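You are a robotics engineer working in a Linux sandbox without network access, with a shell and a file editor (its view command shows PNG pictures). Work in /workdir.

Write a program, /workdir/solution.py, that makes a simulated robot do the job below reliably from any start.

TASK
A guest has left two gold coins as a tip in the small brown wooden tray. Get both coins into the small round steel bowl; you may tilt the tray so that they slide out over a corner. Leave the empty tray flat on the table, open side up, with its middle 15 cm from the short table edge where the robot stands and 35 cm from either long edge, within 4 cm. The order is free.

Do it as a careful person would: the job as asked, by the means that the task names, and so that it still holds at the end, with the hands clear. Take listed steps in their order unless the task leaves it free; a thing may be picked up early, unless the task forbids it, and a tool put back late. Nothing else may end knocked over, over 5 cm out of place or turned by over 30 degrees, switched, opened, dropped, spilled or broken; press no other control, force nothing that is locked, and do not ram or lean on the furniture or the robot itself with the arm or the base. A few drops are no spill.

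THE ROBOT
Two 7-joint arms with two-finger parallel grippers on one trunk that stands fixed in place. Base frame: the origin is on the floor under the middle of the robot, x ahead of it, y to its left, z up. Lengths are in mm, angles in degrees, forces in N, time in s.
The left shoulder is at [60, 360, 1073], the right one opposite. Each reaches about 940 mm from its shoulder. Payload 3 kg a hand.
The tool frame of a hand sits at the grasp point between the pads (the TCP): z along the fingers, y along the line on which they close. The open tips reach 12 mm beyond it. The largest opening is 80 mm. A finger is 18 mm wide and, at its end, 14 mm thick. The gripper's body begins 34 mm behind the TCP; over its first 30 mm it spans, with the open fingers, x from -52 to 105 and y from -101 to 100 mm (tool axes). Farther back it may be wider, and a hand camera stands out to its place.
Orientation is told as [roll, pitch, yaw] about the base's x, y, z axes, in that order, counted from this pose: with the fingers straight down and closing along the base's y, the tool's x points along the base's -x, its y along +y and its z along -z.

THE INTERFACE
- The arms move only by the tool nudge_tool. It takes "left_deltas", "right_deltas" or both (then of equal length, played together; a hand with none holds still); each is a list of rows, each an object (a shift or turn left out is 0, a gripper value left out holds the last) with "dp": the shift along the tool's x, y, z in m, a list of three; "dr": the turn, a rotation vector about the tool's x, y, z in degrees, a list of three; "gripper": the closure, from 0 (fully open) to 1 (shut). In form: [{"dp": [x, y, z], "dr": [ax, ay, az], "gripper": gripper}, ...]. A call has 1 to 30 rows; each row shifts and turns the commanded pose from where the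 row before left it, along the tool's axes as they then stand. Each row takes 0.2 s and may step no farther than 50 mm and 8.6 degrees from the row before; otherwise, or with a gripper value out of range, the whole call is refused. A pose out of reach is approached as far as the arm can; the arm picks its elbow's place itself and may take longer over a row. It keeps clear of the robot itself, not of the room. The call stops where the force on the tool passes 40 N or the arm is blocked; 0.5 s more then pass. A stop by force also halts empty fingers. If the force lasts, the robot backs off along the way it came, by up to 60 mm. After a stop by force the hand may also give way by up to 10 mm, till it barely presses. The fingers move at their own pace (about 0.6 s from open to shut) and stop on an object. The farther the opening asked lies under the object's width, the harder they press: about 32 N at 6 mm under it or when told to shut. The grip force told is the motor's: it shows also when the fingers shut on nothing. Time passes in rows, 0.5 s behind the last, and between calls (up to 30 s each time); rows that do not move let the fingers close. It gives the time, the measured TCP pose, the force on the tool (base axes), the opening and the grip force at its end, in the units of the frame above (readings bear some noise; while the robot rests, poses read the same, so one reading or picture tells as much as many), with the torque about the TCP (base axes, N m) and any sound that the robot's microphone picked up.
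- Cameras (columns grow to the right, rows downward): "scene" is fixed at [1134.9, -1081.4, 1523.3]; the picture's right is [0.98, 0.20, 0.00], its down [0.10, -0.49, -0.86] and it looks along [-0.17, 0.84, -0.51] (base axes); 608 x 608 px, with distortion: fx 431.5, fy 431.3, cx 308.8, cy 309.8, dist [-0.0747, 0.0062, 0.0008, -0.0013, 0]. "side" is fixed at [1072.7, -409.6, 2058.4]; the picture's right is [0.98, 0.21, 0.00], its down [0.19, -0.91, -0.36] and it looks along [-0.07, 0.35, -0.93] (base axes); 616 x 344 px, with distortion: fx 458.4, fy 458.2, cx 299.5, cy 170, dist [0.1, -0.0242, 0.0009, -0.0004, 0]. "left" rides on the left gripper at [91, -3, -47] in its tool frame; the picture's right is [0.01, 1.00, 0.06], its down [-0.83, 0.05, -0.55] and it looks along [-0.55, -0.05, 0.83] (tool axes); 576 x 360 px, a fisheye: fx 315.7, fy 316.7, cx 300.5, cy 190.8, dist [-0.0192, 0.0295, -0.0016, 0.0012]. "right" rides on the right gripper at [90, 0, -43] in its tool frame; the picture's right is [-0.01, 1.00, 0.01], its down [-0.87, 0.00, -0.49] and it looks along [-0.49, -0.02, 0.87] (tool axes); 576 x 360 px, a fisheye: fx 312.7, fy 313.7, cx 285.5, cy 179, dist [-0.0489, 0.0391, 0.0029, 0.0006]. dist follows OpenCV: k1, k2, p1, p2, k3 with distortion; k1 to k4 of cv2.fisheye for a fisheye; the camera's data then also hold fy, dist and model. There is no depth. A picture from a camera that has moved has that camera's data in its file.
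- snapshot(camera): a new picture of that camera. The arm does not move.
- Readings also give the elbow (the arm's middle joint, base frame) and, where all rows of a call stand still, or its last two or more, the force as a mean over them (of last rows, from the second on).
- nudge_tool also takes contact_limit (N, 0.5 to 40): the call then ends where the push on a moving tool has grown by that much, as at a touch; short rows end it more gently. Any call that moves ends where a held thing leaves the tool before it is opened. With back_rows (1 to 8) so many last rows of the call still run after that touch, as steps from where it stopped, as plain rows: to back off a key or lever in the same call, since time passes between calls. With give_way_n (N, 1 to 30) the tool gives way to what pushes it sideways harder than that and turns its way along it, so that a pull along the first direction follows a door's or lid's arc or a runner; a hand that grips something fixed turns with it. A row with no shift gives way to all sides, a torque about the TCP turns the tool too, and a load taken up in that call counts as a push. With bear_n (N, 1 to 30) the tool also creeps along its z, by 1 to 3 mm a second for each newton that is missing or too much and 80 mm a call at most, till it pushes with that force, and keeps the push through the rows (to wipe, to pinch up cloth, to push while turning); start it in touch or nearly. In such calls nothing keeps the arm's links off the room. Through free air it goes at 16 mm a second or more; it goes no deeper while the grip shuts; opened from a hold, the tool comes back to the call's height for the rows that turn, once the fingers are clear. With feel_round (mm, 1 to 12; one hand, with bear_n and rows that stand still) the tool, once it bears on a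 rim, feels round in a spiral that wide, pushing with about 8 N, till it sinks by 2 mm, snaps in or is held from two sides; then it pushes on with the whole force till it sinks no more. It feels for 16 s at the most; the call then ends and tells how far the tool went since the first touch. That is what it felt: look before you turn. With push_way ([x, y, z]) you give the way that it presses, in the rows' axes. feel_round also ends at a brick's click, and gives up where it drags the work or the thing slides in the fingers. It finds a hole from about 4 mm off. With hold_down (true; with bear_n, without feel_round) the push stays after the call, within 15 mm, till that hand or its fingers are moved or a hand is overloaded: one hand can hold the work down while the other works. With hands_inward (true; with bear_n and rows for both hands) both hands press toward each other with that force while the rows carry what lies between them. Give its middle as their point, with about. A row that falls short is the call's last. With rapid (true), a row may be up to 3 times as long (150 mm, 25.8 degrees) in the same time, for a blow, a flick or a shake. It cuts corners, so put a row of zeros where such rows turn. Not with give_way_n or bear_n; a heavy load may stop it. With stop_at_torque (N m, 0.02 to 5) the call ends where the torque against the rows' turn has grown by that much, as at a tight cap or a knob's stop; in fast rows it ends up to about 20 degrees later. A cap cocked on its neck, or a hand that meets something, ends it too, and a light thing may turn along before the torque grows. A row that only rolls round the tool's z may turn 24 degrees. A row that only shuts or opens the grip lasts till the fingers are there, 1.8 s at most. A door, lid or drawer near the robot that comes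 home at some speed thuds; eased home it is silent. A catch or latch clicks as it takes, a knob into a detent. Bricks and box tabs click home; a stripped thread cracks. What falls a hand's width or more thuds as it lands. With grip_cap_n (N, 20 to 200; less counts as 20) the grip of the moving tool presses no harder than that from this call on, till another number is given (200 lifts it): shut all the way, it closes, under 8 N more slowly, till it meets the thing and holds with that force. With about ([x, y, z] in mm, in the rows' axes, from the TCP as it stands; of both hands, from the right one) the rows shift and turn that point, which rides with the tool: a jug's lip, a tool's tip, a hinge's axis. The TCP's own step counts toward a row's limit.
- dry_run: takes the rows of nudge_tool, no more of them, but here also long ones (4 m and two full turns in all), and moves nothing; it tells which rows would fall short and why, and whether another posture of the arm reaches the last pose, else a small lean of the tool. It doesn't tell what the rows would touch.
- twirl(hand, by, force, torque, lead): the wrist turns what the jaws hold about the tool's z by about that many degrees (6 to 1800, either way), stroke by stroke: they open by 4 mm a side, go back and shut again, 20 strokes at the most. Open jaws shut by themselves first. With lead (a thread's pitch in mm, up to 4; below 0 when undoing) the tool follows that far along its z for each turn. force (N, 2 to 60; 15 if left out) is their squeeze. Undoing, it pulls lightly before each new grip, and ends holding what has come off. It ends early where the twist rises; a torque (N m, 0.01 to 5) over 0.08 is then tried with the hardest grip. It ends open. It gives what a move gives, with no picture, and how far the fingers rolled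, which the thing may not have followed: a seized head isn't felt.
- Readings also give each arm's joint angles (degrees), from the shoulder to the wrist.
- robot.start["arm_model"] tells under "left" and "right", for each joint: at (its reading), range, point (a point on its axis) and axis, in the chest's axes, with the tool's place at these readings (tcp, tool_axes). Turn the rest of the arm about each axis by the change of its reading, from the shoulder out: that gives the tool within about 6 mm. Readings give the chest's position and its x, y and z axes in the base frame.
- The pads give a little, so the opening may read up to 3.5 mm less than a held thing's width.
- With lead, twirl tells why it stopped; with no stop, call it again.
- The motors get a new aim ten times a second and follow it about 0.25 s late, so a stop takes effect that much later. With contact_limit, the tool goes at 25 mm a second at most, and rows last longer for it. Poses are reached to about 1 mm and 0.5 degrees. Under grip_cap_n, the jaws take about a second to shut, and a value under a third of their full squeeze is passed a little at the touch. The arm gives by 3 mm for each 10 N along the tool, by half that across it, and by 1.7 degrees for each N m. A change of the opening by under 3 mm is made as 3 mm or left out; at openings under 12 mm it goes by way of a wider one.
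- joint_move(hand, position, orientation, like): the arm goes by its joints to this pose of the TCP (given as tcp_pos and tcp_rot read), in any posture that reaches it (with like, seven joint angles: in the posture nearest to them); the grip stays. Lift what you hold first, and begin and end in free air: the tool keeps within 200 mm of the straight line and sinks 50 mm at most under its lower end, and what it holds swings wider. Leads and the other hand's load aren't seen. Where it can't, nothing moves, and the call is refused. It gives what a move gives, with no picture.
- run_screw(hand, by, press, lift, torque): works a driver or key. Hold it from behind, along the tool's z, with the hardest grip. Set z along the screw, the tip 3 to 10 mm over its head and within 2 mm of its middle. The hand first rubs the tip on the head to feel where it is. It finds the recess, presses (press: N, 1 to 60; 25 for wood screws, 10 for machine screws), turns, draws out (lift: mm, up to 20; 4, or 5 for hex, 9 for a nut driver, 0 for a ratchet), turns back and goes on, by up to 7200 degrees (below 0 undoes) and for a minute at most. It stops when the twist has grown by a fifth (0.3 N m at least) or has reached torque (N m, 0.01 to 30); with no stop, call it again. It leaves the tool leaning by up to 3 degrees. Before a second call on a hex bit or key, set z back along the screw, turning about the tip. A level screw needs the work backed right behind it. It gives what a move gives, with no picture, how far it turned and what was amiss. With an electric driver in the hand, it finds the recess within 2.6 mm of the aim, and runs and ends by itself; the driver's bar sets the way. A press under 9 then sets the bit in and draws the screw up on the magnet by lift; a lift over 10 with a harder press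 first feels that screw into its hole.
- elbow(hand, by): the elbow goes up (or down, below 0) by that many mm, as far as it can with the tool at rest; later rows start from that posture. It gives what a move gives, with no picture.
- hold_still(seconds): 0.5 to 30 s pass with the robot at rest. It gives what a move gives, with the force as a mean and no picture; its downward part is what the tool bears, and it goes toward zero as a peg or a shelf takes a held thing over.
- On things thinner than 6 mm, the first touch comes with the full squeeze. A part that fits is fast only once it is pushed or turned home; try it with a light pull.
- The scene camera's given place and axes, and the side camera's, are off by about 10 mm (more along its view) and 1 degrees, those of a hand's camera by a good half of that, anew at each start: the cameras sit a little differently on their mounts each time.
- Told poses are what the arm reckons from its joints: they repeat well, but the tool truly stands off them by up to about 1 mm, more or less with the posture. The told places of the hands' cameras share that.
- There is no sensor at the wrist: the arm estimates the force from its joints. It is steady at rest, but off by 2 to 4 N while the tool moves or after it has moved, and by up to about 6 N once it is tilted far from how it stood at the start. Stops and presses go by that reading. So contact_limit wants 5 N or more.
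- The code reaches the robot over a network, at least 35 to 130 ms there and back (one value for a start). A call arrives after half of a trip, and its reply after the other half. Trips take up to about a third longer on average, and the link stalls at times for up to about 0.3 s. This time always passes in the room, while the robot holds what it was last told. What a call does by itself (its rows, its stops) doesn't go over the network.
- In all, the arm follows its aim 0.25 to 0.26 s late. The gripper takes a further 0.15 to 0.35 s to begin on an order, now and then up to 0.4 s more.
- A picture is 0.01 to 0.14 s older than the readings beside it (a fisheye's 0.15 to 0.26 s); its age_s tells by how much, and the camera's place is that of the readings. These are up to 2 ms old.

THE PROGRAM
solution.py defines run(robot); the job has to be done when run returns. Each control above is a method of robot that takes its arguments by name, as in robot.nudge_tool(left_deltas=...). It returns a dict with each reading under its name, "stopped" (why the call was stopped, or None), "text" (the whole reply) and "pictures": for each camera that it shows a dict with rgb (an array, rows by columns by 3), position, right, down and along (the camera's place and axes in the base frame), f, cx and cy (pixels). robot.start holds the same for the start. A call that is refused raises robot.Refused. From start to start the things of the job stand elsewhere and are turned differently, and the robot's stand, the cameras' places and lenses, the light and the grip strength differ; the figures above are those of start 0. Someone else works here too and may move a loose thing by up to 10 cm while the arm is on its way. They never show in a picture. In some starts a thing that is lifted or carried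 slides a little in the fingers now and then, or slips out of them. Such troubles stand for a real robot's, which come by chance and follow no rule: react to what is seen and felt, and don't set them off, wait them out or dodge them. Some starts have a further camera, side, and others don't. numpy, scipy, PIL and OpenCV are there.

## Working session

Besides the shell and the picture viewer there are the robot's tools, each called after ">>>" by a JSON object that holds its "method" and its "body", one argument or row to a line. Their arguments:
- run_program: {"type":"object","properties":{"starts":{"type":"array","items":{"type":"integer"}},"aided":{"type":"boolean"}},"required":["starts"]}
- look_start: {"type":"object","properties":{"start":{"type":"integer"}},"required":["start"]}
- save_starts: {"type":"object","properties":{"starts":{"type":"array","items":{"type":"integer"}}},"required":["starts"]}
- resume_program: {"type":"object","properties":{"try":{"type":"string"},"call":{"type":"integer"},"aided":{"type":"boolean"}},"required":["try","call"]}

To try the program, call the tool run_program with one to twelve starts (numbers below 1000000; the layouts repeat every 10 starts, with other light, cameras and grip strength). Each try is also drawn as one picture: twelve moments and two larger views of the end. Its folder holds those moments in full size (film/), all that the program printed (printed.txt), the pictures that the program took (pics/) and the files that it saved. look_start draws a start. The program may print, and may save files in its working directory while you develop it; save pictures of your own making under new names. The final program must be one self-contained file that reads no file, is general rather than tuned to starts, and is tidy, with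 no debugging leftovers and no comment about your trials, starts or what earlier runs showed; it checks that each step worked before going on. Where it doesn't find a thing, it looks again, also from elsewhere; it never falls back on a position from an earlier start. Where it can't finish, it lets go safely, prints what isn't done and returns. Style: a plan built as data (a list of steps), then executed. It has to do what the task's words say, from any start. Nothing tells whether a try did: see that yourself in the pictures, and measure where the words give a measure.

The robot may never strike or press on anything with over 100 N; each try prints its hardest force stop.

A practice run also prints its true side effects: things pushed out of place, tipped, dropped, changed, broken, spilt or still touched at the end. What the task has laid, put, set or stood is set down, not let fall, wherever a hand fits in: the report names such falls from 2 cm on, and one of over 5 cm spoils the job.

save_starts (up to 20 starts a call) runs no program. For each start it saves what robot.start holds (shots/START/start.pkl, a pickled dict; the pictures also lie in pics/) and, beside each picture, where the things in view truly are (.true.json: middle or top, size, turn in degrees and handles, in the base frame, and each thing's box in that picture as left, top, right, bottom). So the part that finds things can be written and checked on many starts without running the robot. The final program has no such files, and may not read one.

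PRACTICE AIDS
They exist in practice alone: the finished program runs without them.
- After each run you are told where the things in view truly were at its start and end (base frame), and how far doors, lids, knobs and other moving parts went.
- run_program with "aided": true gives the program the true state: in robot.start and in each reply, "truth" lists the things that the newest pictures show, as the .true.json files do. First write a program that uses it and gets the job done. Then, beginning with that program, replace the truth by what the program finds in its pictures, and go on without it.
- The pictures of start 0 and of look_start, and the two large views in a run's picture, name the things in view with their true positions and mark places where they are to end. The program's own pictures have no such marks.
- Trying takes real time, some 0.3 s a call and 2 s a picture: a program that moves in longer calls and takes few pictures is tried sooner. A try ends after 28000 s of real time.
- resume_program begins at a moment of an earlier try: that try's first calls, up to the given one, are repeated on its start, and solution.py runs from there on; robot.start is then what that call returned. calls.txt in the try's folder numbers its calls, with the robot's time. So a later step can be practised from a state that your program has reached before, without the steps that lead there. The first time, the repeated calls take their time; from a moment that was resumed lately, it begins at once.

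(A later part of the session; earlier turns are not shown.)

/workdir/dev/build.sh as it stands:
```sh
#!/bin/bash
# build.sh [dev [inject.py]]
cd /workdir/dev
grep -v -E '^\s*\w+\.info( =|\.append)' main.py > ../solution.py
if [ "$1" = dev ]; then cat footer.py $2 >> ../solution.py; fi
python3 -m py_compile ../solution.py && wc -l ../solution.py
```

```bash
cd /workdir/dev && wc -l main.py footer.py build.sh && sed -n 1,420p main.py
```

```text
 1240 main.py
   43 footer.py
    6 build.sh
 1289 total
"""Move two coins from the tip tray into the steel bowl, and leave the tray at its place.

The hand cameras are calibrated on the table's speckle. The tray is carried to
its place by a wall, just over the table. Then each coin is pinched by its edge
and let go low in the bowl. Lengths are in mm and angles in degrees. A pose is
[x, y, z, yaw, pitch] of the TCP in the base frame.
"""
import itertools
from dataclasses import dataclass
from typing import Callable

import cv2
import numpy as np
from scipy import ndimage
from scipy.optimize import least_squares
from scipy.spatial.transform import Rotation

# The task, and the rough sizes by which its things are recognised.
GOAL_FROM_EDGE = 150.0
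TABLE_WIDTH = 700.0
TABLE_HEIGHTS = (750.0, 700.0, 800.0)       # first guesses; the height is measured
BOWL_HEIGHT = 37.0
COIN_RADIUS = 13.5
COIN_THICKNESS = 2.0

# The hands.
HANDS = ("left", "right")
SIDE = {"left": 1, "right": -1}
OTHER = {"left": "right", "right": "left"}
UP = np.array([0.0, 0.0, 1.0])
FINGERS_DOWN = np.diag([-1.0, 1.0, -1.0])
TIP = 12.0                                  # how far the fingertips reach beyond the TCP
WIDE_OPEN = 80.0
HAND_BOXES = (((0, 0, -73), (52, 103, 39)),     # body, camera and wrist:
              ((60, 0, -65), (48, 32, 31)),     # middle and half size in the tool's axes
              ((0, 0, -200), (60, 60, 90)))

# Motion.
FAST, CARRY, GENTLE, CREEP = 40.0, 20.0, 4.0, 1.2       # mm a row
TURN = 8.0                                  # degrees a row
TOUCH = 7.0                                 # N
HOVER = 62.0                                # TCP over the table: the tips clear tray and bowl
OVER_ALL = 270.0                            # TCP over the table: the tips clear the bottle
TRAY_GRIP, TRAY_LIFT = 20.0, 12.0           # TCP over the table; tray over the table
TRAY_OPENING = 22.0
RELEASE = 20.0                              # tips over the table: lower down, they jam in the bowl
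IMPOSSIBLE = 1000.0

# Poses of the left hand, z counted from the chest; the right hand's are mirrored.
SURVEYS = (((560, 170, -23, 40, 25), (560, 280, -23, -50, 10),
            (520, 170, -63, -10, -12), (480, 200, 47, 0, 15)),
           ((620, 180, 20, 20, 15), (520, 340, 0, -35, 0),
            (600, 160, -40, -20, 5), (440, 220, 90, 0, 5)))
PARK = (470, 370, 10, -35, -10)

# Ways to look at a spot: slant from the vertical, direction of view, camera's height.
WAYS_TO_LOOK = ((30, 0, 200), (28, 0, 330), (28, -60, 220), (28, 50, 220), (8, 0, 230))


# ---------------------------------------------------------------- geometry

def attitude(yaw=0.0, pitch=0.0, roll=0.0):
    """Tool axes as columns. A pitch below 0 leans the fingers ahead."""
    turn = Rotation.from_euler("xyz", [roll, pitch, yaw], degrees=True)
    return turn.as_matrix() @ FINGERS_DOWN


def heading(yaw):
    """Unit vector(s) in the table's plane."""
    a = np.radians(yaw)
    return np.stack([np.cos(a), np.sin(a)], -1)


def bearing(vector):
    return float(np.degrees(np.arctan2(vector[1], vector[0])))


def wrapped(angle, period=360.0):
    return (angle + period / 2) % period - period / 2


def length(vector):
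    return np.linalg.norm(vector, axis=-1)


def at_height(xy, z):
    xy = np.asarray(xy, float)
    return np.concatenate([xy, np.broadcast_to(z, xy.shape[:-1])[..., None]], -1)


class Grid:
    """A square-celled map of the table's plane: rows along x, columns along y."""

    def __init__(self, low, high, cell):
        self.low, self.cell = np.asarray(low, float), cell
        axes = [np.arange(a, b + cell / 2, cell) for a, b in zip(low, high)]
        self.xy = np.stack(np.meshgrid(*axes, indexing="ij"), -1)

    @classmethod
    def around(cls, xy, reach, cell):
        return cls(np.subtract(xy, reach), np.add(xy, reach), cell)

    def place(self, index):
        return self.low + self.cell * np.asarray(index, float)


def blur(image, sigma):
    return cv2.GaussianBlur(image, (0, 0), sigma)


def peak(score):
    """The highest value of a map and its index, to a fraction of a cell."""
    index = np.unravel_index(np.argmax(score), score.shape)
    fine = np.array(index, float)
    for axis, line in enumerate((score[:, index[1]], score[index[0]])):
        k = index[axis]
        if 0 < k < len(line) - 1:
            bend = line[k - 1] - 2 * line[k] + line[k + 1]
            if bend < 0:
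                fine[axis] += (line[k - 1] - line[k + 1]) / (2 * bend)
    return float(score[index]), fine


# ---------------------------------------------------------------- pictures

class View:
    """One picture of a hand camera, with the pose of the hand that took it."""

    def __init__(self, hand, picture, tool, opening, mount_error):
        self.hand, self.tool, self.opening = hand, tool, opening
        self.rgb = np.asarray(picture["rgb"], np.float32)
        self.focal = np.array([picture["f"], picture.get("fy", picture["f"])])
        self.centre = np.array([picture["cx"], picture["cy"]])
        self.model = picture.get("model")
        self.dist = np.asarray(picture.get("dist", np.zeros(5)), float)
        self.told_place = np.asarray(picture["position"], float)
        self.told_axes = np.column_stack([picture[k] for k in ("right", "down", "along")])
        self.cast = np.zeros(2)
        self.correct(mount_error)

    def correct(self, mount_error):
        """Apply a shift (mm) and a turn (degrees), both in the camera's axes."""
        self.place = self.told_place + self.told_axes @ mount_error[:3]
        self.axes = self.told_axes @ Rotation.from_rotvec(mount_error[3:], degrees=True).as_matrix()

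    def project(self, points):
        q = (points - self.place) @ self.axes
        off_axis = np.maximum(length(q[..., :2]), 1e-9)
        angle = np.minimum(np.arctan2(off_axis, q[..., 2]), 1.5)
        if self.model == "fisheye":
            radius = angle * np.polyval([*self.dist[::-1], 1], angle ** 2)
        else:
            radius = np.tan(np.minimum(angle, 1.0))
            radius = radius * np.polyval([*self.dist[1::-1], 1], radius ** 2)
        return q[..., :2] * (radius / off_axis)[..., None] * self.focal + self.centre

    def rays(self, pixels):
        """Directions of pixels in the camera's own axes."""
        matrix = np.diag([*self.focal, 1.0])
        matrix[:2, 2] = self.centre
        undo = cv2.fisheye.undistortPoints if self.model == "fisheye" else cv2.undistortPoints
        flat = undo(np.array(pixels, float).reshape(-1, 1, 2), matrix, self.dist)
        return at_height(flat[:, 0], 1.0)

    def hit(self, rays, z):
        """Where such rays meet the level z."""
        d = rays @ self.axes.T
        return self.place[:2] + d[:, :2] * ((z - self.place[2]) / d[:, 2:])

    def unhidden(self):
        """1 where the hand's own fingers don't cover the picture."""
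        mask = np.zeros(self.rgb.shape[:2], np.uint8)
        mask[2:-2, 2:-2] = 1
        tcp, axes = self.tool
        inner = self.opening / 2
        outline = [(inner - 2, TIP + 2), (inner + 17, TIP + 2), (inner + 19, -8),
                   (inner + 34, -34), (inner - 2, -34)]
        for side in (-1, 1):
            corners = np.array([(x, side * y, z) for x in (-12, 12) for y, z in outline])
            pixels = self.project(tcp + corners @ axes.T)
            cv2.fillConvexPoly(mask, cv2.convexHull(pixels.astype(np.int32)), 0)
        return mask

    def light(self):
        return np.log(self.rgb.mean(-1) + 10)

    def tints(self):
        """Logarithms of red over green, green over blue, and green, without the colour cast."""
        logs = np.log(blur(self.rgb, 0.7) + 6)
        ratios = logs[..., :2] - logs[..., 1:] - self.cast
        return np.dstack([ratios, logs[..., 1]]).astype(np.float32)

    def sample(self, points, image=None):
        """The picture at a 2-d array of points in space, and which of them it shows."""
        pixels = self.project(points).astype(np.float32)
        image = self.rgb if image is None else image
        values = cv2.remap(image, pixels, None, cv2.INTER_LINEAR, borderMode=cv2.BORDER_REPLICATE)
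        return values, cv2.remap(self.unhidden(), pixels, None, cv2.INTER_NEAREST) > 0


# ---------------------------------------------------------------- the table

def speckle(view, grid, z):
    """The table's fine pattern as seen from straight above, evened in contrast."""
    colours, seen = view.sample(at_height(grid.xy, z))
    grey = colours.mean(-1)
    fine = blur(grey, 0.8) - blur(grey, 3.5)
    fine /= np.sqrt(blur(fine ** 2, 4.0) + 0.3)
    steep = length(grid.xy - view.place[:2]) < 1.5 * (view.place[2] - z)
    return fine, seen & steep


def match_speckle(views, z, search):
    """Pairs of rays from two views that meet in the same spot of the table."""
    grid, half = Grid((340, -480), (960, 560), 1.5), 16
    reach = int(search / grid.cell)
    maps = [speckle(view, grid, z) for view in views]
    whole = [ndimage.minimum_filter(seen, 2 * half + 1) for _, seen in maps]
    rim = half + reach
    spots = list(itertools.product(*(range(rim, n - rim, 26) for n in grid.xy.shape[:2])))
    matches = []
    for a, b in itertools.combinations(range(len(views)), 2):
        found = []
        for i, j in spots:
            if whole[a][i, j] and whole[b][i, j]:
                patch = maps[a][0][i - half:i + half + 1, j - half:j + half + 1]
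                field = maps[b][0][i - rim:i + rim + 1, j - rim:j + rim + 1]
                likeness, index = peak(cv2.matchTemplate(field, patch, cv2.TM_CCOEFF_NORMED))
                if likeness > 0.55 and np.abs(index - reach).max() < reach - 0.5:
                    found.append([grid.place((i, j)), grid.place(index - reach + (i, j))])
        if found:
            points = at_height(found, z)
            matches.append([(views[k], views[k].rays(views[k].project(points[:, n])))
                            for n, k in enumerate((a, b))])
    return matches


def calibrate(views, z):
    """The table's height and the cameras' mounting errors at which all views agree.

    Returns (height, {hand: error}), or None if too little of the table matched.
    """
    usual = np.tile([4.0, 4.0, 8.0, 0.5, 0.5, 0.5], 2)

    def gaps(x):
        for view in views:
            view.correct(x[:6] if view.hand == HANDS[0] else x[6:12])
        return np.concatenate([a.hit(p, x[12]) - b.hit(q, x[12]) for (a, p), (b, q) in matches])

    def misfit(x):
        return np.concatenate([gaps(x).ravel(), x[:12] / usual])

    x = np.append(np.zeros(12), z)
    for view in views:
        view.correct(x[:6])
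    for search, tolerance in ((33, 3.0), (9, 0.7), (5, 0.5)):
        matches = match_speckle(views, x[12], search)
        if not matches:
            return None
        x = least_squares(misfit, x, loss="cauchy", f_scale=tolerance,
                          x_scale=np.append(usual, 4.0), max_nfev=40).x
    good = length(gaps(x)) < 1.5
    calibrate.info = (good.sum(), len(good), np.median(length(gaps(x))))
    if good.sum() < 150:
        return None
    return x[12], dict(zip(HANDS, (x[:6], x[6:12])))


@dataclass
class Table:
    edge: np.ndarray        # middle of the short edge at the robot
    yaw: float
    z: float

    def inset(self, xy):
        """How far points lie inside the near and the long edges."""
        d = xy - self.edge
        return np.minimum(d @ heading(self.yaw), TABLE_WIDTH / 2 - np.abs(d @ heading(self.yaw + 90)))

    def grid(self, cell):
        """A map of the part of the table that the hands can get to."""
        return Grid(self.edge - (50, 420), self.edge + (600, 420), cell)


def rough_table(views, z):
    """The table is where the speckle of all views coincides."""
    grid = Grid((200, -650), (1000, 650), 2.0)
    maps = [speckle(view, grid, z) for view in views]
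    fine = np.array([f * seen for f, seen in maps])
    count = np.sum([seen for _, seen in maps], 0, dtype=np.float32)
    pairs = np.maximum(blur(count * (count - 1), 2), 4)
    agreement = np.clip(blur(fine.sum(0) ** 2 - (fine ** 2).sum(0), 2) / pairs, -0.3, 0.5)
    evidence = (agreement - 0.2) * (count >= 2)
    ahead, across = np.arange(900.0, 250.0, -2.0), np.arange(-600.0, 600.0, 2.0)
    span = int(TABLE_WIDTH / 2.0)
    fits = []
    for yaw in np.arange(-20.0, 20.1, 0.5):
        xy = ahead[:, None, None] * heading(yaw) + across[:, None] * heading(yaw + 90)
        index = ((xy - grid.low) / grid.cell)[..., ::-1].astype(np.float32)
        sums = cv2.remap(evidence, index, None, cv2.INTER_LINEAR).cumsum(0).cumsum(1)
        enclosed, (i, j) = peak(sums[:, span:] - sums[:, :-span])
        edge = ahead[round(i)] * heading(yaw) + (across[round(j)] + TABLE_WIDTH / 2) * heading(yaw + 90)
        fits.append((enclosed, Table(edge, yaw, z)))
    return max(fits, key=lambda fit: fit[0])[1]


def find_table(views, z):
    """Fit the near and the long edges to the steps in brightness along the rough outline."""
    rough = rough_table(views, z)
    ahead, left = heading([rough.yaw, rough.yaw + 90])
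    stations = [(rough.edge + s * left, left, ahead) for s in range(-300, 301, 40)]
    stations += [(rough.edge + s * ahead + side * TABLE_WIDTH / 2 * left, ahead, left)
                 for s in range(60, 461, 40) for side in (-1, 1)]
    middle, along, across = np.transpose(stations, (1, 0, 2))[:, :, None, None]
    steps = np.arange(-25.0, 25.5)
    patches = at_height(middle + steps[:, None, None] * along + steps[:, None] * across, z)
    energy = 0
    for view in views:
        light, seen = view.sample(patches.reshape(-1, len(steps), 3), view.light())
        profile = light.reshape(patches.shape[:3]).mean(1)
        slope = np.abs(ndimage.gaussian_filter1d(profile, 1.5, order=1, mode="nearest"))
        energy = energy + slope * seen.reshape(len(stations), -1).all(1)[:, None]
    points = (middle[:, 0, 0] + steps[energy.argmax(1), None] * across[:, 0, 0])[energy.max(1) > 0]
    if len(points) < 15:
        return None
    fit = least_squares(lambda x: Table(x[:2], x[2], z).inset(points), [*rough.edge, rough.yaw],
                        loss="soft_l1", f_scale=2.0)
    table = Table(fit.x[:2], fit.x[2], z)
    depth = (points[np.abs(fit.fun) < 6] - table.edge) @ heading(table.yaw)
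    find_table.info = np.array([np.sum(depth < 20), np.sum(depth > 20), len(points)]) / 100
    return table if min(np.sum(depth < 20), np.sum(depth > 20)) >= 8 else None


def colour_cast(views, table):
    """The tint that these views give the grey table."""
    xy = table.grid(8.0).xy
    samples = [view.sample(at_height(xy, table.z)) for view in views]
    logs = np.log(np.concatenate([rgb[seen & (table.inset(xy) > 0)] for rgb, seen in samples]) + 6)
    return np.median(logs[:, :2] - logs[:, 1:], 0)


# ---------------------------------------------------------------- the tray

def disc(diameter):
    size = int(diameter) // 2 * 2 + 1
    return cv2.getStructuringElement(cv2.MORPH_ELLIPSE, (size, size))


def outlines(mask, narrowest):
    """Outlines (as cell indices) of a mask's filled blobs, without their narrower parts."""
    solid = ndimage.binary_fill_holes(mask).astype(np.uint8)
    solid = cv2.morphologyEx(solid, cv2.MORPH_OPEN, disc(narrowest))
    contours, _ = cv2.findContours(solid, cv2.RETR_EXTERNAL, cv2.CHAIN_APPROX_NONE)
    return [np.ascontiguousarray(c[:, 0, ::-1]) for c in contours]


def box_distance(points, half):
    """Signed distance of points from a box about the origin."""
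    over = np.abs(points) - half
    return length(np.maximum(over, 0)) + np.minimum(over.max(-1), 0)


@dataclass
class Tray:
    xy: np.ndarray
    yaw: float              # of the long side
    size: np.ndarray

    WALL = 4.0              # also the thickness of the floor
    CORNER = 9.0
    ASPECT = 1.44

    @property
    def height(self):
        return self.size[0] / 6

    @property
    def axes(self):
        return heading([self.yaw, self.yaw + 90])

    def distance(self, xy):
        """Signed distance from the outer face of the wall."""
        return box_distance((xy - self.xy) @ self.axes.T, self.size / 2 - self.CORNER) - self.CORNER


def fit_tray(view, rays, z, guess):
    """The tray whose silhouette these rays graze, and the share of them that do."""
    def gaps(x):
        tray = Tray(x[:2], x[2], x[3:])
        levels = z + tray.height * np.linspace(0.1, 0.95, 4)
        return np.min([tray.distance(view.hit(rays, level)) for level in levels], 0)

    def misfit(x):
        shape = np.full(20, (x[3] - Tray.ASPECT * x[4]) / 4)
        return np.concatenate([gaps(x), shape, (x[3:] - guess.size) / 5])

    x = np.array([*guess.xy, guess.yaw, *guess.size])
    for tolerance in (5.0, 1.0):
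        x = least_squares(misfit, x, loss="cauchy", f_scale=tolerance, max_nfev=40).x
    return Tray(x[:2], wrapped(x[2], 180), x[3:]), np.mean(np.abs(gaps(x)) < 3)


def find_tray(view, table, expected=None):
    """The wood-coloured blob of a tray's size and shape. An expected one may show in part."""
    grid = table.grid(1.5)
    level = table.z + 20
    tints, seen = view.sample(at_height(grid.xy, level), view.tints())
    seen &= table.inset(grid.xy) > -25
    red, yellow = tints[..., 0], tints[..., 1]
    wood = seen & (red + yellow > 0.27) & (red > 0.09) & (red < 0.75) & (yellow > 0.05)
    inner = ndimage.minimum_filter(seen, 5, mode="constant")
    found = []
    for outline in outlines(wood, 9):
        free = outline[inner[tuple(outline.T)]]
        if cv2.contourArea(outline) * grid.cell ** 2 < 4000 or len(free) * grid.cell < (130 if expected else 300):
            continue
        middle, sides, yaw = cv2.minAreaRect(outline)
        rough = Tray(grid.place(middle), yaw + 90 * (sides[1] > sides[0]), np.sort(sides)[::-1] * grid.cell - 6)
        rays = view.rays(view.project(at_height(grid.place(free), level)))
        tray, share = fit_tray(view, rays, table.z, expected or rough)
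```

```bash
cd /workdir/dev && sed -n 420,860p main.py
```

```text
        tray, share = fit_tray(view, rays, table.z, expected or rough)
        find_tray.info = share
        if share > 0.65 and 105 < tray.size[0] < 165 and abs(tray.size[0] / tray.size[1] - Tray.ASPECT) < 0.15:
            found.append((share, tray))
    return max(found, key=lambda f: f[0])[1] if found else None


# ---------------------------------------------------------------- round things

@dataclass
class Round:
    xy: np.ndarray
    radius: float
    height: float           # of its top, over the table


# Profiles across a circle: pairs of offsets (mm outward), the first brighter than the second.
BRIGHT_RING = ((0.0, -4.0), (0.0, 4.0))
BRIGHT_DISC = ((-2.2, 2.2),)


def circle_votes(feature, seen, cell, radius, profile, contrast, showing=0.65):
    """For each cell, the share of the circle round it across which the feature has that profile.

    Hidden parts of a circle count against it only where less than showing is left.
    """
    margin = int((radius + 5) / cell) + 2
    rows, columns = feature.shape
    padded = np.pad(np.where(seen, blur(feature, 0.7), np.nan), margin, constant_values=np.nan)

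    def shifted(shift):
        i, j = margin + np.rint(shift / cell).astype(int)
        return padded[i:i + rows, j:j + columns]

    ways = heading(np.arange(0, 360, 10))
    votes, voters = np.zeros((2, rows, columns), np.float32)
    for way in ways:
        step = np.min([shifted(way * (radius + a)) - shifted(way * (radius + b)) for a, b in profile], 0)
        votes += np.nan_to_num(np.clip(step / contrast, 0, 1))
        voters += ~np.isnan(step)
    return blur(votes / np.maximum(voters, showing * len(ways)), 0.6)


def fit_circle(view, feature, guess, z, profile, contrast):
    """Refine a circle on the picture. Returns it and the share of its outline that shows."""
    def along(centre, radii):
        values, seen = view.sample(at_height(centre + ways[:, None] * radii[:, None], z + guess.height), feature)
        return np.where(seen, values, np.nan)

    ways = heading(np.arange(0, 360, 5))
    x, share = np.append(guess.xy, guess.radius), 0.0
    for search in (4.0, 2.5):
        radii = x[2] + np.arange(-search, search + 0.01, 0.25)
        step = np.min([along(x[:2], radii + 0.6 * a) - along(x[:2], radii + 0.6 * b) for a, b in profile], 0)
        step = np.nan_to_num(ndimage.gaussian_filter1d(step, 2, axis=1, mode="nearest"))
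        points = (x[:2] + ways * radii[step.argmax(1), None])[step.max(1) > contrast]
        if len(points) < 15:
            return guess, 0.0
        fit = least_squares(lambda c, p=points: length(p - c[:2]) - c[2], x, loss="cauchy", f_scale=0.5)
        x, share = fit.x, np.sum(np.abs(fit.fun) < 0.5 + 0.02 * guess.radius) / len(ways)
    return Round(x[:2], x[2], guess.height), share


def rim_votes(view, table, grid, radius, height, showing=0.65):
    values, seen = view.sample(at_height(grid.xy, table.z + height), view.light())
    votes = circle_votes(values, seen, grid.cell, radius, BRIGHT_RING, 0.2, showing)
    return votes * (table.inset(grid.xy) > 0)


def find_bowl(view, table, like=None):
    """The thin bright ring of the bowl's rim; like is the bowl as measured before."""
    radii, height = ([like.radius], like.height) if like else ([38, 40, 42, 44, 46], BOWL_HEIGHT)
    grid = table.grid(1.5)
    votes = [(*peak(rim_votes(view, table, grid, radius, height)), radius) for radius in radii]
    vote, index, radius = max(votes, key=lambda v: v[0])
    guess = Round(grid.place(index), radius, height)
    bowl, share = fit_circle(view, view.light(), guess, table.z, BRIGHT_RING, 0.06)
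    find_bowl.info = (vote, share, bowl)
    return bowl if vote + share > 0.85 and abs(bowl.radius - radius) < 2.5 else None


def bowl_is_there(view, table, bowl):
    """From close above, where only parts of the rim show: do they lie where they should?"""
    grid = Grid.around(bowl.xy, 40, 1.0)
    vote, index = peak(rim_votes(view, table, grid, bowl.radius, bowl.height, showing=0.4))
    bowl_is_there.info = (vote, grid.place(index) - bowl.xy)
    return vote > 0.3 and length(grid.place(index) - bowl.xy) < 7


def measure_bowl(views, table):
    """The bowl's place, radius and height from where the sight lines of several views cross."""
    sightings = [(view.place, find_bowl(view, table)) for view in views]
    sightings = [(place, bowl) for place, bowl in sightings if bowl]
    groups = [[s for s in sightings if length(s[1].xy - bowl.xy) < 12] for _, bowl in sightings]
    group = max(groups, key=len, default=[])
    if len(group) < 3:
        return None
    eyes = np.array([place for place, _ in group]) - table.z * UP
    middles = np.array([bowl.xy for _, bowl in group])
    assumed = group[0][1].height

    def scale(height):
        return (eyes[:, 2] - height) / (eyes[:, 2] - assumed)

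    def misfit(x):
        crossing = eyes[:, :2] + (middles - eyes[:, :2]) * scale(x[2])[:, None]
        return np.append(crossing - x[:2], (x[2] - assumed) / 5)

    x = least_squares(misfit, np.append(middles[-1], assumed), loss="soft_l1").x
    return Round(x[:2], np.median(scale(x[2]) * [bowl.radius for _, bowl in group]), x[2])


def goldness(tints):
    return tints[..., 1] - 1.3 * tints[..., 0]


def coin_coloured(tints, on_wood):
    """Gold; or, since only a coin glares like that on wood, nearly white."""
    gold = (goldness(tints) > 0.15) & (tints[..., 2] > np.log(45))
    green = (tints[..., 0] < 0.02) & (tints[..., 2] < np.log(130))
    return gold & ~green | on_wood & (tints[..., 2] > np.log(200)) & (tints[..., 0] < 0.1)


def find_coins(view, table, tray, least=0.6):
    """Coins in the tray or on the table of whose outline at least that share shows."""
    grid = table.grid(1.0)
    tints = view.tints()
    shine = goldness(tints) + 0.6 * tints[..., 2]
    on_wood = tray.distance(grid.xy) < 0
    heights = COIN_THICKNESS + Tray.WALL * on_wood
    flat, seen = view.sample(at_height(grid.xy, table.z + heights), np.dstack([tints, shine]))
    votes = np.max([circle_votes(flat[..., 3], seen, grid.cell, COIN_RADIUS + d, BRIGHT_DISC, 0.25)
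                    for d in (-1, 1)], 0)
    face = disc(2 * COIN_RADIUS - 4)
    coloured = (seen & coin_coloured(flat, on_wood)).astype(np.float32)
    filled = cv2.filter2D(coloured, -1, face / face.sum())
    votes *= (0.6 + 0.4 * filled) * (filled > 0.4) * (table.inset(grid.xy) > 0)
    coins = []
    find_coins.info = []
    for _ in range(8):
        vote, index = peak(votes)
        if vote < 0.35:
            break
        guess = Round(grid.place(index), COIN_RADIUS, heights[tuple(np.rint(index).astype(int))])
        votes[length(grid.xy - guess.xy) < 10] = 0
        coin, share = fit_circle(view, shine, guess, table.z, BRIGHT_DISC, 0.09)
        find_coins.info.append((coin, vote, share, None, share > least and abs(coin.radius - COIN_RADIUS) < 2.3))
        if share > least and abs(coin.radius - COIN_RADIUS) < 2.3:
            if all(length(coin.xy - other.xy) > 5 for other in coins):
                coins.append(coin)
    return coins


def gold_in_bowl(view, table, bowl):
    """The area (mm^2) of the bowl's floor that looks yellower than the steel round it."""
    grid = Grid.around(bowl.xy, bowl.radius, 1.0)
    tints, seen = view.sample(at_height(grid.xy, table.z + 6), view.tints())
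    floor = seen & (length(grid.xy - bowl.xy) < 0.72 * bowl.radius) & (tints[..., 2] > np.log(60))
    if not floor.any():
        return 0
    yellow = tints[..., 1] > np.percentile(tints[..., 1][floor], 20) + 0.1
    return int(cv2.morphologyEx((floor & yellow).astype(np.uint8), cv2.MORPH_OPEN, disc(3)).sum())


def update_standing(view, table, known):
    """The bottle and the spice jars, each found by the foot of its coloured blob.

    Those known before are kept unless the view shows their place without that colour.
    """
    tints = blur(view.tints(), 1.0)
    red, yellow, dark = tints[..., 0], tints[..., 1], tints[..., 2] < np.log(95)
    ketchup = (red > 0.75) & (yellow < 0.25 * red)
    chilli = (red > 0.42) & (red - yellow > 0.12) & (tints[..., 2] > np.log(35))
    herbs = (yellow > 0.17) & (red < 0.0)
    spice = dark & (chilli | herbs) & ~ndimage.maximum_filter(ndimage.minimum_filter(ketchup, 9), 17)
    grid = table.grid(2.0)
    things = []
    for colour, narrowest, radius, height in ((ketchup, 44, 29.0, 215.0), (spice, 18, 29.0, 88.0)):
        kept = []
        for thing in (t for t in known if t.height == height):
            body = at_height(Grid.around(thing.xy, 12, 2.0).xy, table.z + 12)
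            shown, seen = view.sample(body, (colour | ketchup).astype(np.float32))
            if not seen.all() or shown.mean() > 0.05:
                kept.append(thing)
        shown, seen = view.sample(at_height(grid.xy, table.z + 3), colour.astype(np.float32))
        clear = ndimage.minimum_filter(seen, 7)
        for outline in outlines((shown > 0.5) & seen & (table.inset(grid.xy) > 5), narrowest / grid.cell):
            offsets = grid.place(outline) - view.place[:2]
            foot = length(offsets) < length(offsets).min() + 10
            way = heading(bearing(offsets[foot].mean(0)))
            xy = view.place[:2] + way * (length(offsets).min() + 0.65 * narrowest)
            if clear[tuple(outline[foot].T)].all() and all(length(xy - t.xy) > 15 for t in kept):
                kept.append(Round(xy, radius, height))
        things += kept
    return things


# ---------------------------------------------------------------- the arms

class Failed(Exception):
    """A step didn't work, but may if it is tried again."""


class Hopeless(Failed):
    """A step didn't work, and trying again won't help."""


def axes_of(poses):
    return Rotation.from_euler("yz", poses[:, [4, 3]], degrees=True).as_matrix() @ FINGERS_DOWN


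def tip_poses(xy, z, yaw, pitch):
    """Poses that put the point between the fingertips at xy and z."""
    poses = np.column_stack([at_height(np.broadcast_to(xy, (len(yaw), 2)), z), yaw, pitch])
    poses[:, :3] -= TIP * axes_of(poses)[:, :, 2]
    return poses


def with_z(pose, z):
    return np.array([*pose[:2], z, *pose[3:]])


def combinations(*choices):
    return np.array(list(itertools.product(*choices)), float).T


def shortfall(value, wanted):
    return np.maximum(wanted - value, 0)


class Arms:
    """Straight moves, the grippers, and the latest readings."""

    def __init__(self, robot):
        self.robot, self.readings = robot, robot.start
        self.chest = np.array(robot.start["chest position"], float)
        self.model = robot.start["arm_model"]

    def pose(self, hand):
        _, pitch, yaw = self.readings[f"{hand}_tcp_rot"]
        return np.array([*self.readings[f"{hand}_tcp_pos"], yaw, pitch], float)

    def tool(self, hand):
        return self.pose(hand)[:3], attitude(*self.readings[f"{hand}_tcp_rot"][::-1])

    def opening(self, hand):
        return self.readings[f"{hand}_gripper_width"]

    def mirrored(self, hand, pose):
        return np.multiply(pose, [1, SIDE[hand], 1, SIDE[hand], 1]) + [*self.chest, 0, 0]

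    def posture(self, hand, poses):
        """For each pose: the wrist's place, the reach to spare, and the hand's twist on the arm."""
        model = self.model[hand]
        shoulder, elbow, wrist = self.chest + np.array(model["point"])[[0, 3, 4]]
        link = wrist - self.chest - model["tcp"]
        back = abs(link @ model["axis"][6])
        aside = np.sqrt(link @ link - back ** 2)
        along = axes_of(poses)[:, :, 2]
        flange = poses[:, :3] - back * along
        inward = np.cross(along, np.cross(shoulder - flange, along))
        wrists = flange + aside * inward / length(inward)[:, None]
        spare = length(elbow - shoulder) + length(wrist - elbow) - length(wrists - shoulder)
        x, y = (poses[:, :2] - shoulder[:2]).T
        return wrists, spare, np.abs(poses[:, 3] - np.degrees(np.arctan2(y, x)))

    def play(self, rows, **limits):
        """Play each hand's rows. Returns why the robot stopped early, or None."""
        for first in range(0, max(map(len, rows.values())), 30):
            deltas = {f"{hand}_deltas": own[first:first + 30] for hand, own in rows.items()}
            self.readings = self.robot.nudge_tool(**deltas, **limits)
            if self.readings["stopped"]:
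                break
        return self.readings["stopped"]

    def line(self, targets, step, opening=None):
        """Rows that take the hands straight to their targets and let them settle."""
        spans = np.array([target - self.pose(hand) for hand, target in targets.items()])
        count = int(max(length(spans[:, :3]).max() / step, length(spans[:, 3:]).max() / TURN)) + 1
        grip = {} if opening is None else {"gripper": float(1 - opening / WIDE_OPEN)}
        rows = {}
        for hand, target in targets.items():
            poses = np.linspace(self.pose(hand), target, count + 1)
            axes = [self.tool(hand)[1], *axes_of(poses[1:])]
            rows[hand] = [{"dp": (a.T @ shift / 1000).tolist(),
                           "dr": Rotation.from_matrix(a.T @ b).as_rotvec(degrees=True).tolist(), **grip}
                          for shift, a, b in zip(np.diff(poses[:, :3], axis=0), axes, axes[1:])] + [{}]
        return rows

    def go(self, targets, step=FAST, opening=None):
        for _ in range(2):
            stopped = self.play(self.line(targets, step, opening))
            if stopped:
                raise Failed(stopped)
            if all(length(target - self.pose(hand)) < 4 for hand, target in targets.items()):
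                return
        raise Failed("the arm fell short of its pose")

    def lower(self, hand, pose, step):
        """Go to a pose below, but stop at a touch. Returns whether there was one."""
        return bool(self.play(self.line({hand: pose}, step), contact_limit=TOUCH))

    def grip(self, hand, opening):
        """Returns the opening at which the fingers came to rest."""
        self.play({hand: [{"gripper": float(1 - opening / WIDE_OPEN)}, {}, {}]})
        return self.opening(hand)


# ---------------------------------------------------------------- what is known, and choices from it

class Scene:
    """The table and the things on it as last seen, and the choice of poses and paths among them."""

    def __init__(self, arms, table, tray, bowl):
        self.arms, self.table, self.tray, self.bowl = arms, table, tray, bowl
        self.standing = []

    @property
    def goal(self):
        return self.table.edge + GOAL_FROM_EDGE * heading(self.table.yaw)

    def update(self, view):
        """Take in a view. Returns whether it shows the tray and whether the bowl."""
        tray, bowl = find_tray(view, self.table), find_bowl(view, self.table, self.bowl)
        self.tray, self.bowl = tray or self.tray, bowl or self.bowl
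        self.standing = update_standing(view, self.table, self.standing)
        return {"tray": bool(tray), "bowl": bool(bowl)}

    def loose_coins(self, view, least=0.6):
        """The coins that a view shows outside the bowl."""
        def in_bowl(coin):
            ray = view.rays(view.project(at_height(coin.xy, self.table.z + coin.height)))
            return length(view.hit(ray, self.table.z + self.bowl.height)[0] - self.bowl.xy) < self.bowl.radius

        return [coin for coin in find_coins(view, self.table, self.tray, least) if not in_bowl(coin)]

    def spheres(self):
        """The standing things, each as a stack of spheres: (middles, radius)."""
        for thing in self.standing:
            levels = self.table.z + np.linspace(20, thing.height - 20, 8)
            yield at_height(np.tile(thing.xy, (8, 1)), levels), thing.radius

    def hand_room(self, hand, poses, load=None):
        """The gap between the hand and the standing things; load is a held tray, seen from the hand."""
        room = np.full(len(poses), 200.0)
        wrists, axes = self.arms.posture(hand, poses)[0], axes_of(poses)
        for middles, radius in self.spheres():
            local = (middles - poses[:, None, :3]) @ axes
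            gaps = [box_distance(local - middle, half) for middle, half in HAND_BOXES]
            gaps.append(length(middles - wrists[:, None]) - 75)
            room = np.minimum(room, np.min(gaps, (0, 2)) - radius)
        for thing in [self.bowl, *self.standing] if load else []:
            d = thing.xy - poses[:, :2]
            local = np.column_stack([np.sum(d * heading(poses[:, 3] + turn), 1) for turn in (0, 90)])
            room = np.minimum(room, load.distance(local) - thing.radius)
        return room

    def finger_room(self, poses, opening, coins=None):
        """The gap round the open fingers down on the table; with coins, also to those and the tray's wall."""
        def footprint(thickness):
            x, y, side = combinations(np.linspace(-9, 9, 5), np.linspace(0, thickness, 5), (-1, 1))
            tips = np.column_stack([x, side * (opening / 2 + y), np.full(len(x), TIP)])
            return (poses[:, None, :3] + tips @ axes_of(poses).transpose(0, 2, 1))[..., :2]

        low, high = footprint(15), footprint(24)
        gaps = [length(high - thing.xy) - thing.radius for thing in [self.bowl, *self.standing]]
        if coins is not None:
            gaps += [length(low - coin.xy) - coin.radius for coin in coins]
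            gaps.append(np.abs(self.tray.distance(low) + Tray.WALL / 2) - Tray.WALL / 2)
        return np.min(gaps, (0, 2))

    def awkwardness(self, hand, poses):
        """A cost that is low for easy poses, and IMPOSSIBLE or more for those that won't do."""
        _, spare, twist = self.arms.posture(hand, poses)
        room = self.hand_room(hand, poses)
        cost = 1.5 * shortfall(spare, 20) + shortfall(room, 25) + 0.05 * twist + 0.5 * np.abs(poses[:, 4])
        return cost + IMPOSSIBLE * ((spare < 8) | (room < 0) | (twist > 105))

    def best(self, hand, poses, cost):
        cost = cost + self.awkwardness(hand, poses)
        return cost.min(), poses[cost.argmin()]

    def viewpoint(self, hand, xy, way, view):
        """(cost, pose) to look at a spot in about that way; view is any earlier one of this hand."""
        tcp, axes = view.tool
        mount, axis = (view.place - tcp) @ axes, view.axes[:, 2] @ axes
        more, turn, higher, pitch = combinations((-6, 0, 6, 12, 20), range(-60, 61, 15), (0, 60, 140), (-10, 0, 10, 20))
        slant, yaw, height = way[0] + more, self.table.yaw + way[1] + turn, way[2] + higher
        eyes = at_height(xy - heading(yaw) * (height * np.tan(np.radians(slant)))[:, None], self.table.z + height)
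        poses = np.column_stack([eyes, yaw, pitch])
        poses[:, :3] -= axes_of(poses) @ mount
        off_centre = np.abs(slant + pitch - np.degrees(np.arccos(axis[2])))
        cost = 2 * np.abs(more) + 0.25 * np.abs(turn) + 0.15 * higher + 0.05 * off_centre ** 2
        sight = np.linspace(at_height(xy, self.table.z), eyes, 12)
        for middles, radius in self.spheres():
            cost += 40 * (length(sight[:, :, None] - middles).min((0, 2)) < radius + 10)
        return self.best(hand, poses, cost)

    def tray_place(self):
        """Where the tray should lie: on the goal, or shifted and turned as far as other things need."""
        shift, way, turn = combinations((0, 8, 16, 24, 31), range(0, 360, 20), range(-90, 91, 10))
        trays = [Tray(self.goal + s * heading(w), self.tray.yaw + t, self.tray.size) for s, w, t in zip(shift, way, turn)]
        things = [self.bowl, *self.standing]
        middles, radii = np.array([t.xy for t in things]), np.array([t.radius for t in things])
        room = np.array([np.min(tray.distance(middles) - radii) for tray in trays])
        k = np.argmin(0.04 * shift ** 2 + 0.1 * np.abs(turn) + shortfall(room, 18) + 20 * shortfall(room, 3))
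        if room[k] < -3:
            raise Failed("something stands where the tray should lie")
        return trays[k]

    def tray_grip(self, hand, place):
        """(cost, pose to take the tray by a wall, pose in which it then lies at place)."""
        tray = self.tray
        wall, side, shift, flip = combinations((0, 1), (-1, 1), (0, -0.25, 0.25, -0.5, 0.5), (-180, 0, 180))
        spots = np.where(wall[:, None], np.column_stack([shift, side]), np.column_stack([side, shift]))
        spots = spots * (tray.size - Tray.WALL) / 2
        ends = [tip_poses(t.xy + spots @ t.axes, self.table.z + TRAY_GRIP - TIP,
                          t.yaw + 90 * (1 - wall) + flip, np.zeros(len(wall))) for t in (tray, place)]
        cost = 8 * (1 - wall) + 20 * np.abs(shift) + 0.01 * -SIDE[hand] * ends[0][:, 1]
        for poses in ends:
            room = self.finger_room(poses, TRAY_OPENING)
            cost += self.awkwardness(hand, poses) + shortfall(room, 20) + IMPOSSIBLE * (room < 2)
        k = cost.argmin()
        return cost[k], ends[0][k], ends[1][k]

    def pinch(self, hand, coin, coins):
        """(cost, pose) with the open fingertips down on both sides of a coin."""
        yaw, pitch, shift = combinations(np.arange(-150, 151, 5), (0, -5, -10), (0, -3, 3))
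        ahead = shift + 5 * (pitch < 0)         # leaning fingers pinch with their lower corners
        poses = tip_poses(coin.xy + heading(yaw) * ahead[:, None],
                          self.table.z + coin.height - COIN_THICKNESS, yaw, pitch)
        room = self.finger_room(poses, pinch_opening(coin), [c for c in coins if c is not coin])
        cost = 6 * shortfall(room, 6) + IMPOSSIBLE * (room < 0.5) + 4 * np.abs(shift) + 2 * np.abs(pitch)
        return self.best(hand, poses, cost)

    def release(self, hand):
        """(cost, pose) with the fingertips in the middle of the bowl."""
        yaw, pitch = combinations(np.arange(-150, 151, 5), np.arange(0, -25, -2))
        return self.best(hand, tip_poses(self.bowl.xy, self.table.z + RELEASE, yaw, pitch), 0)

    def route(self, hand, target, stay_low=False, load=None):
```

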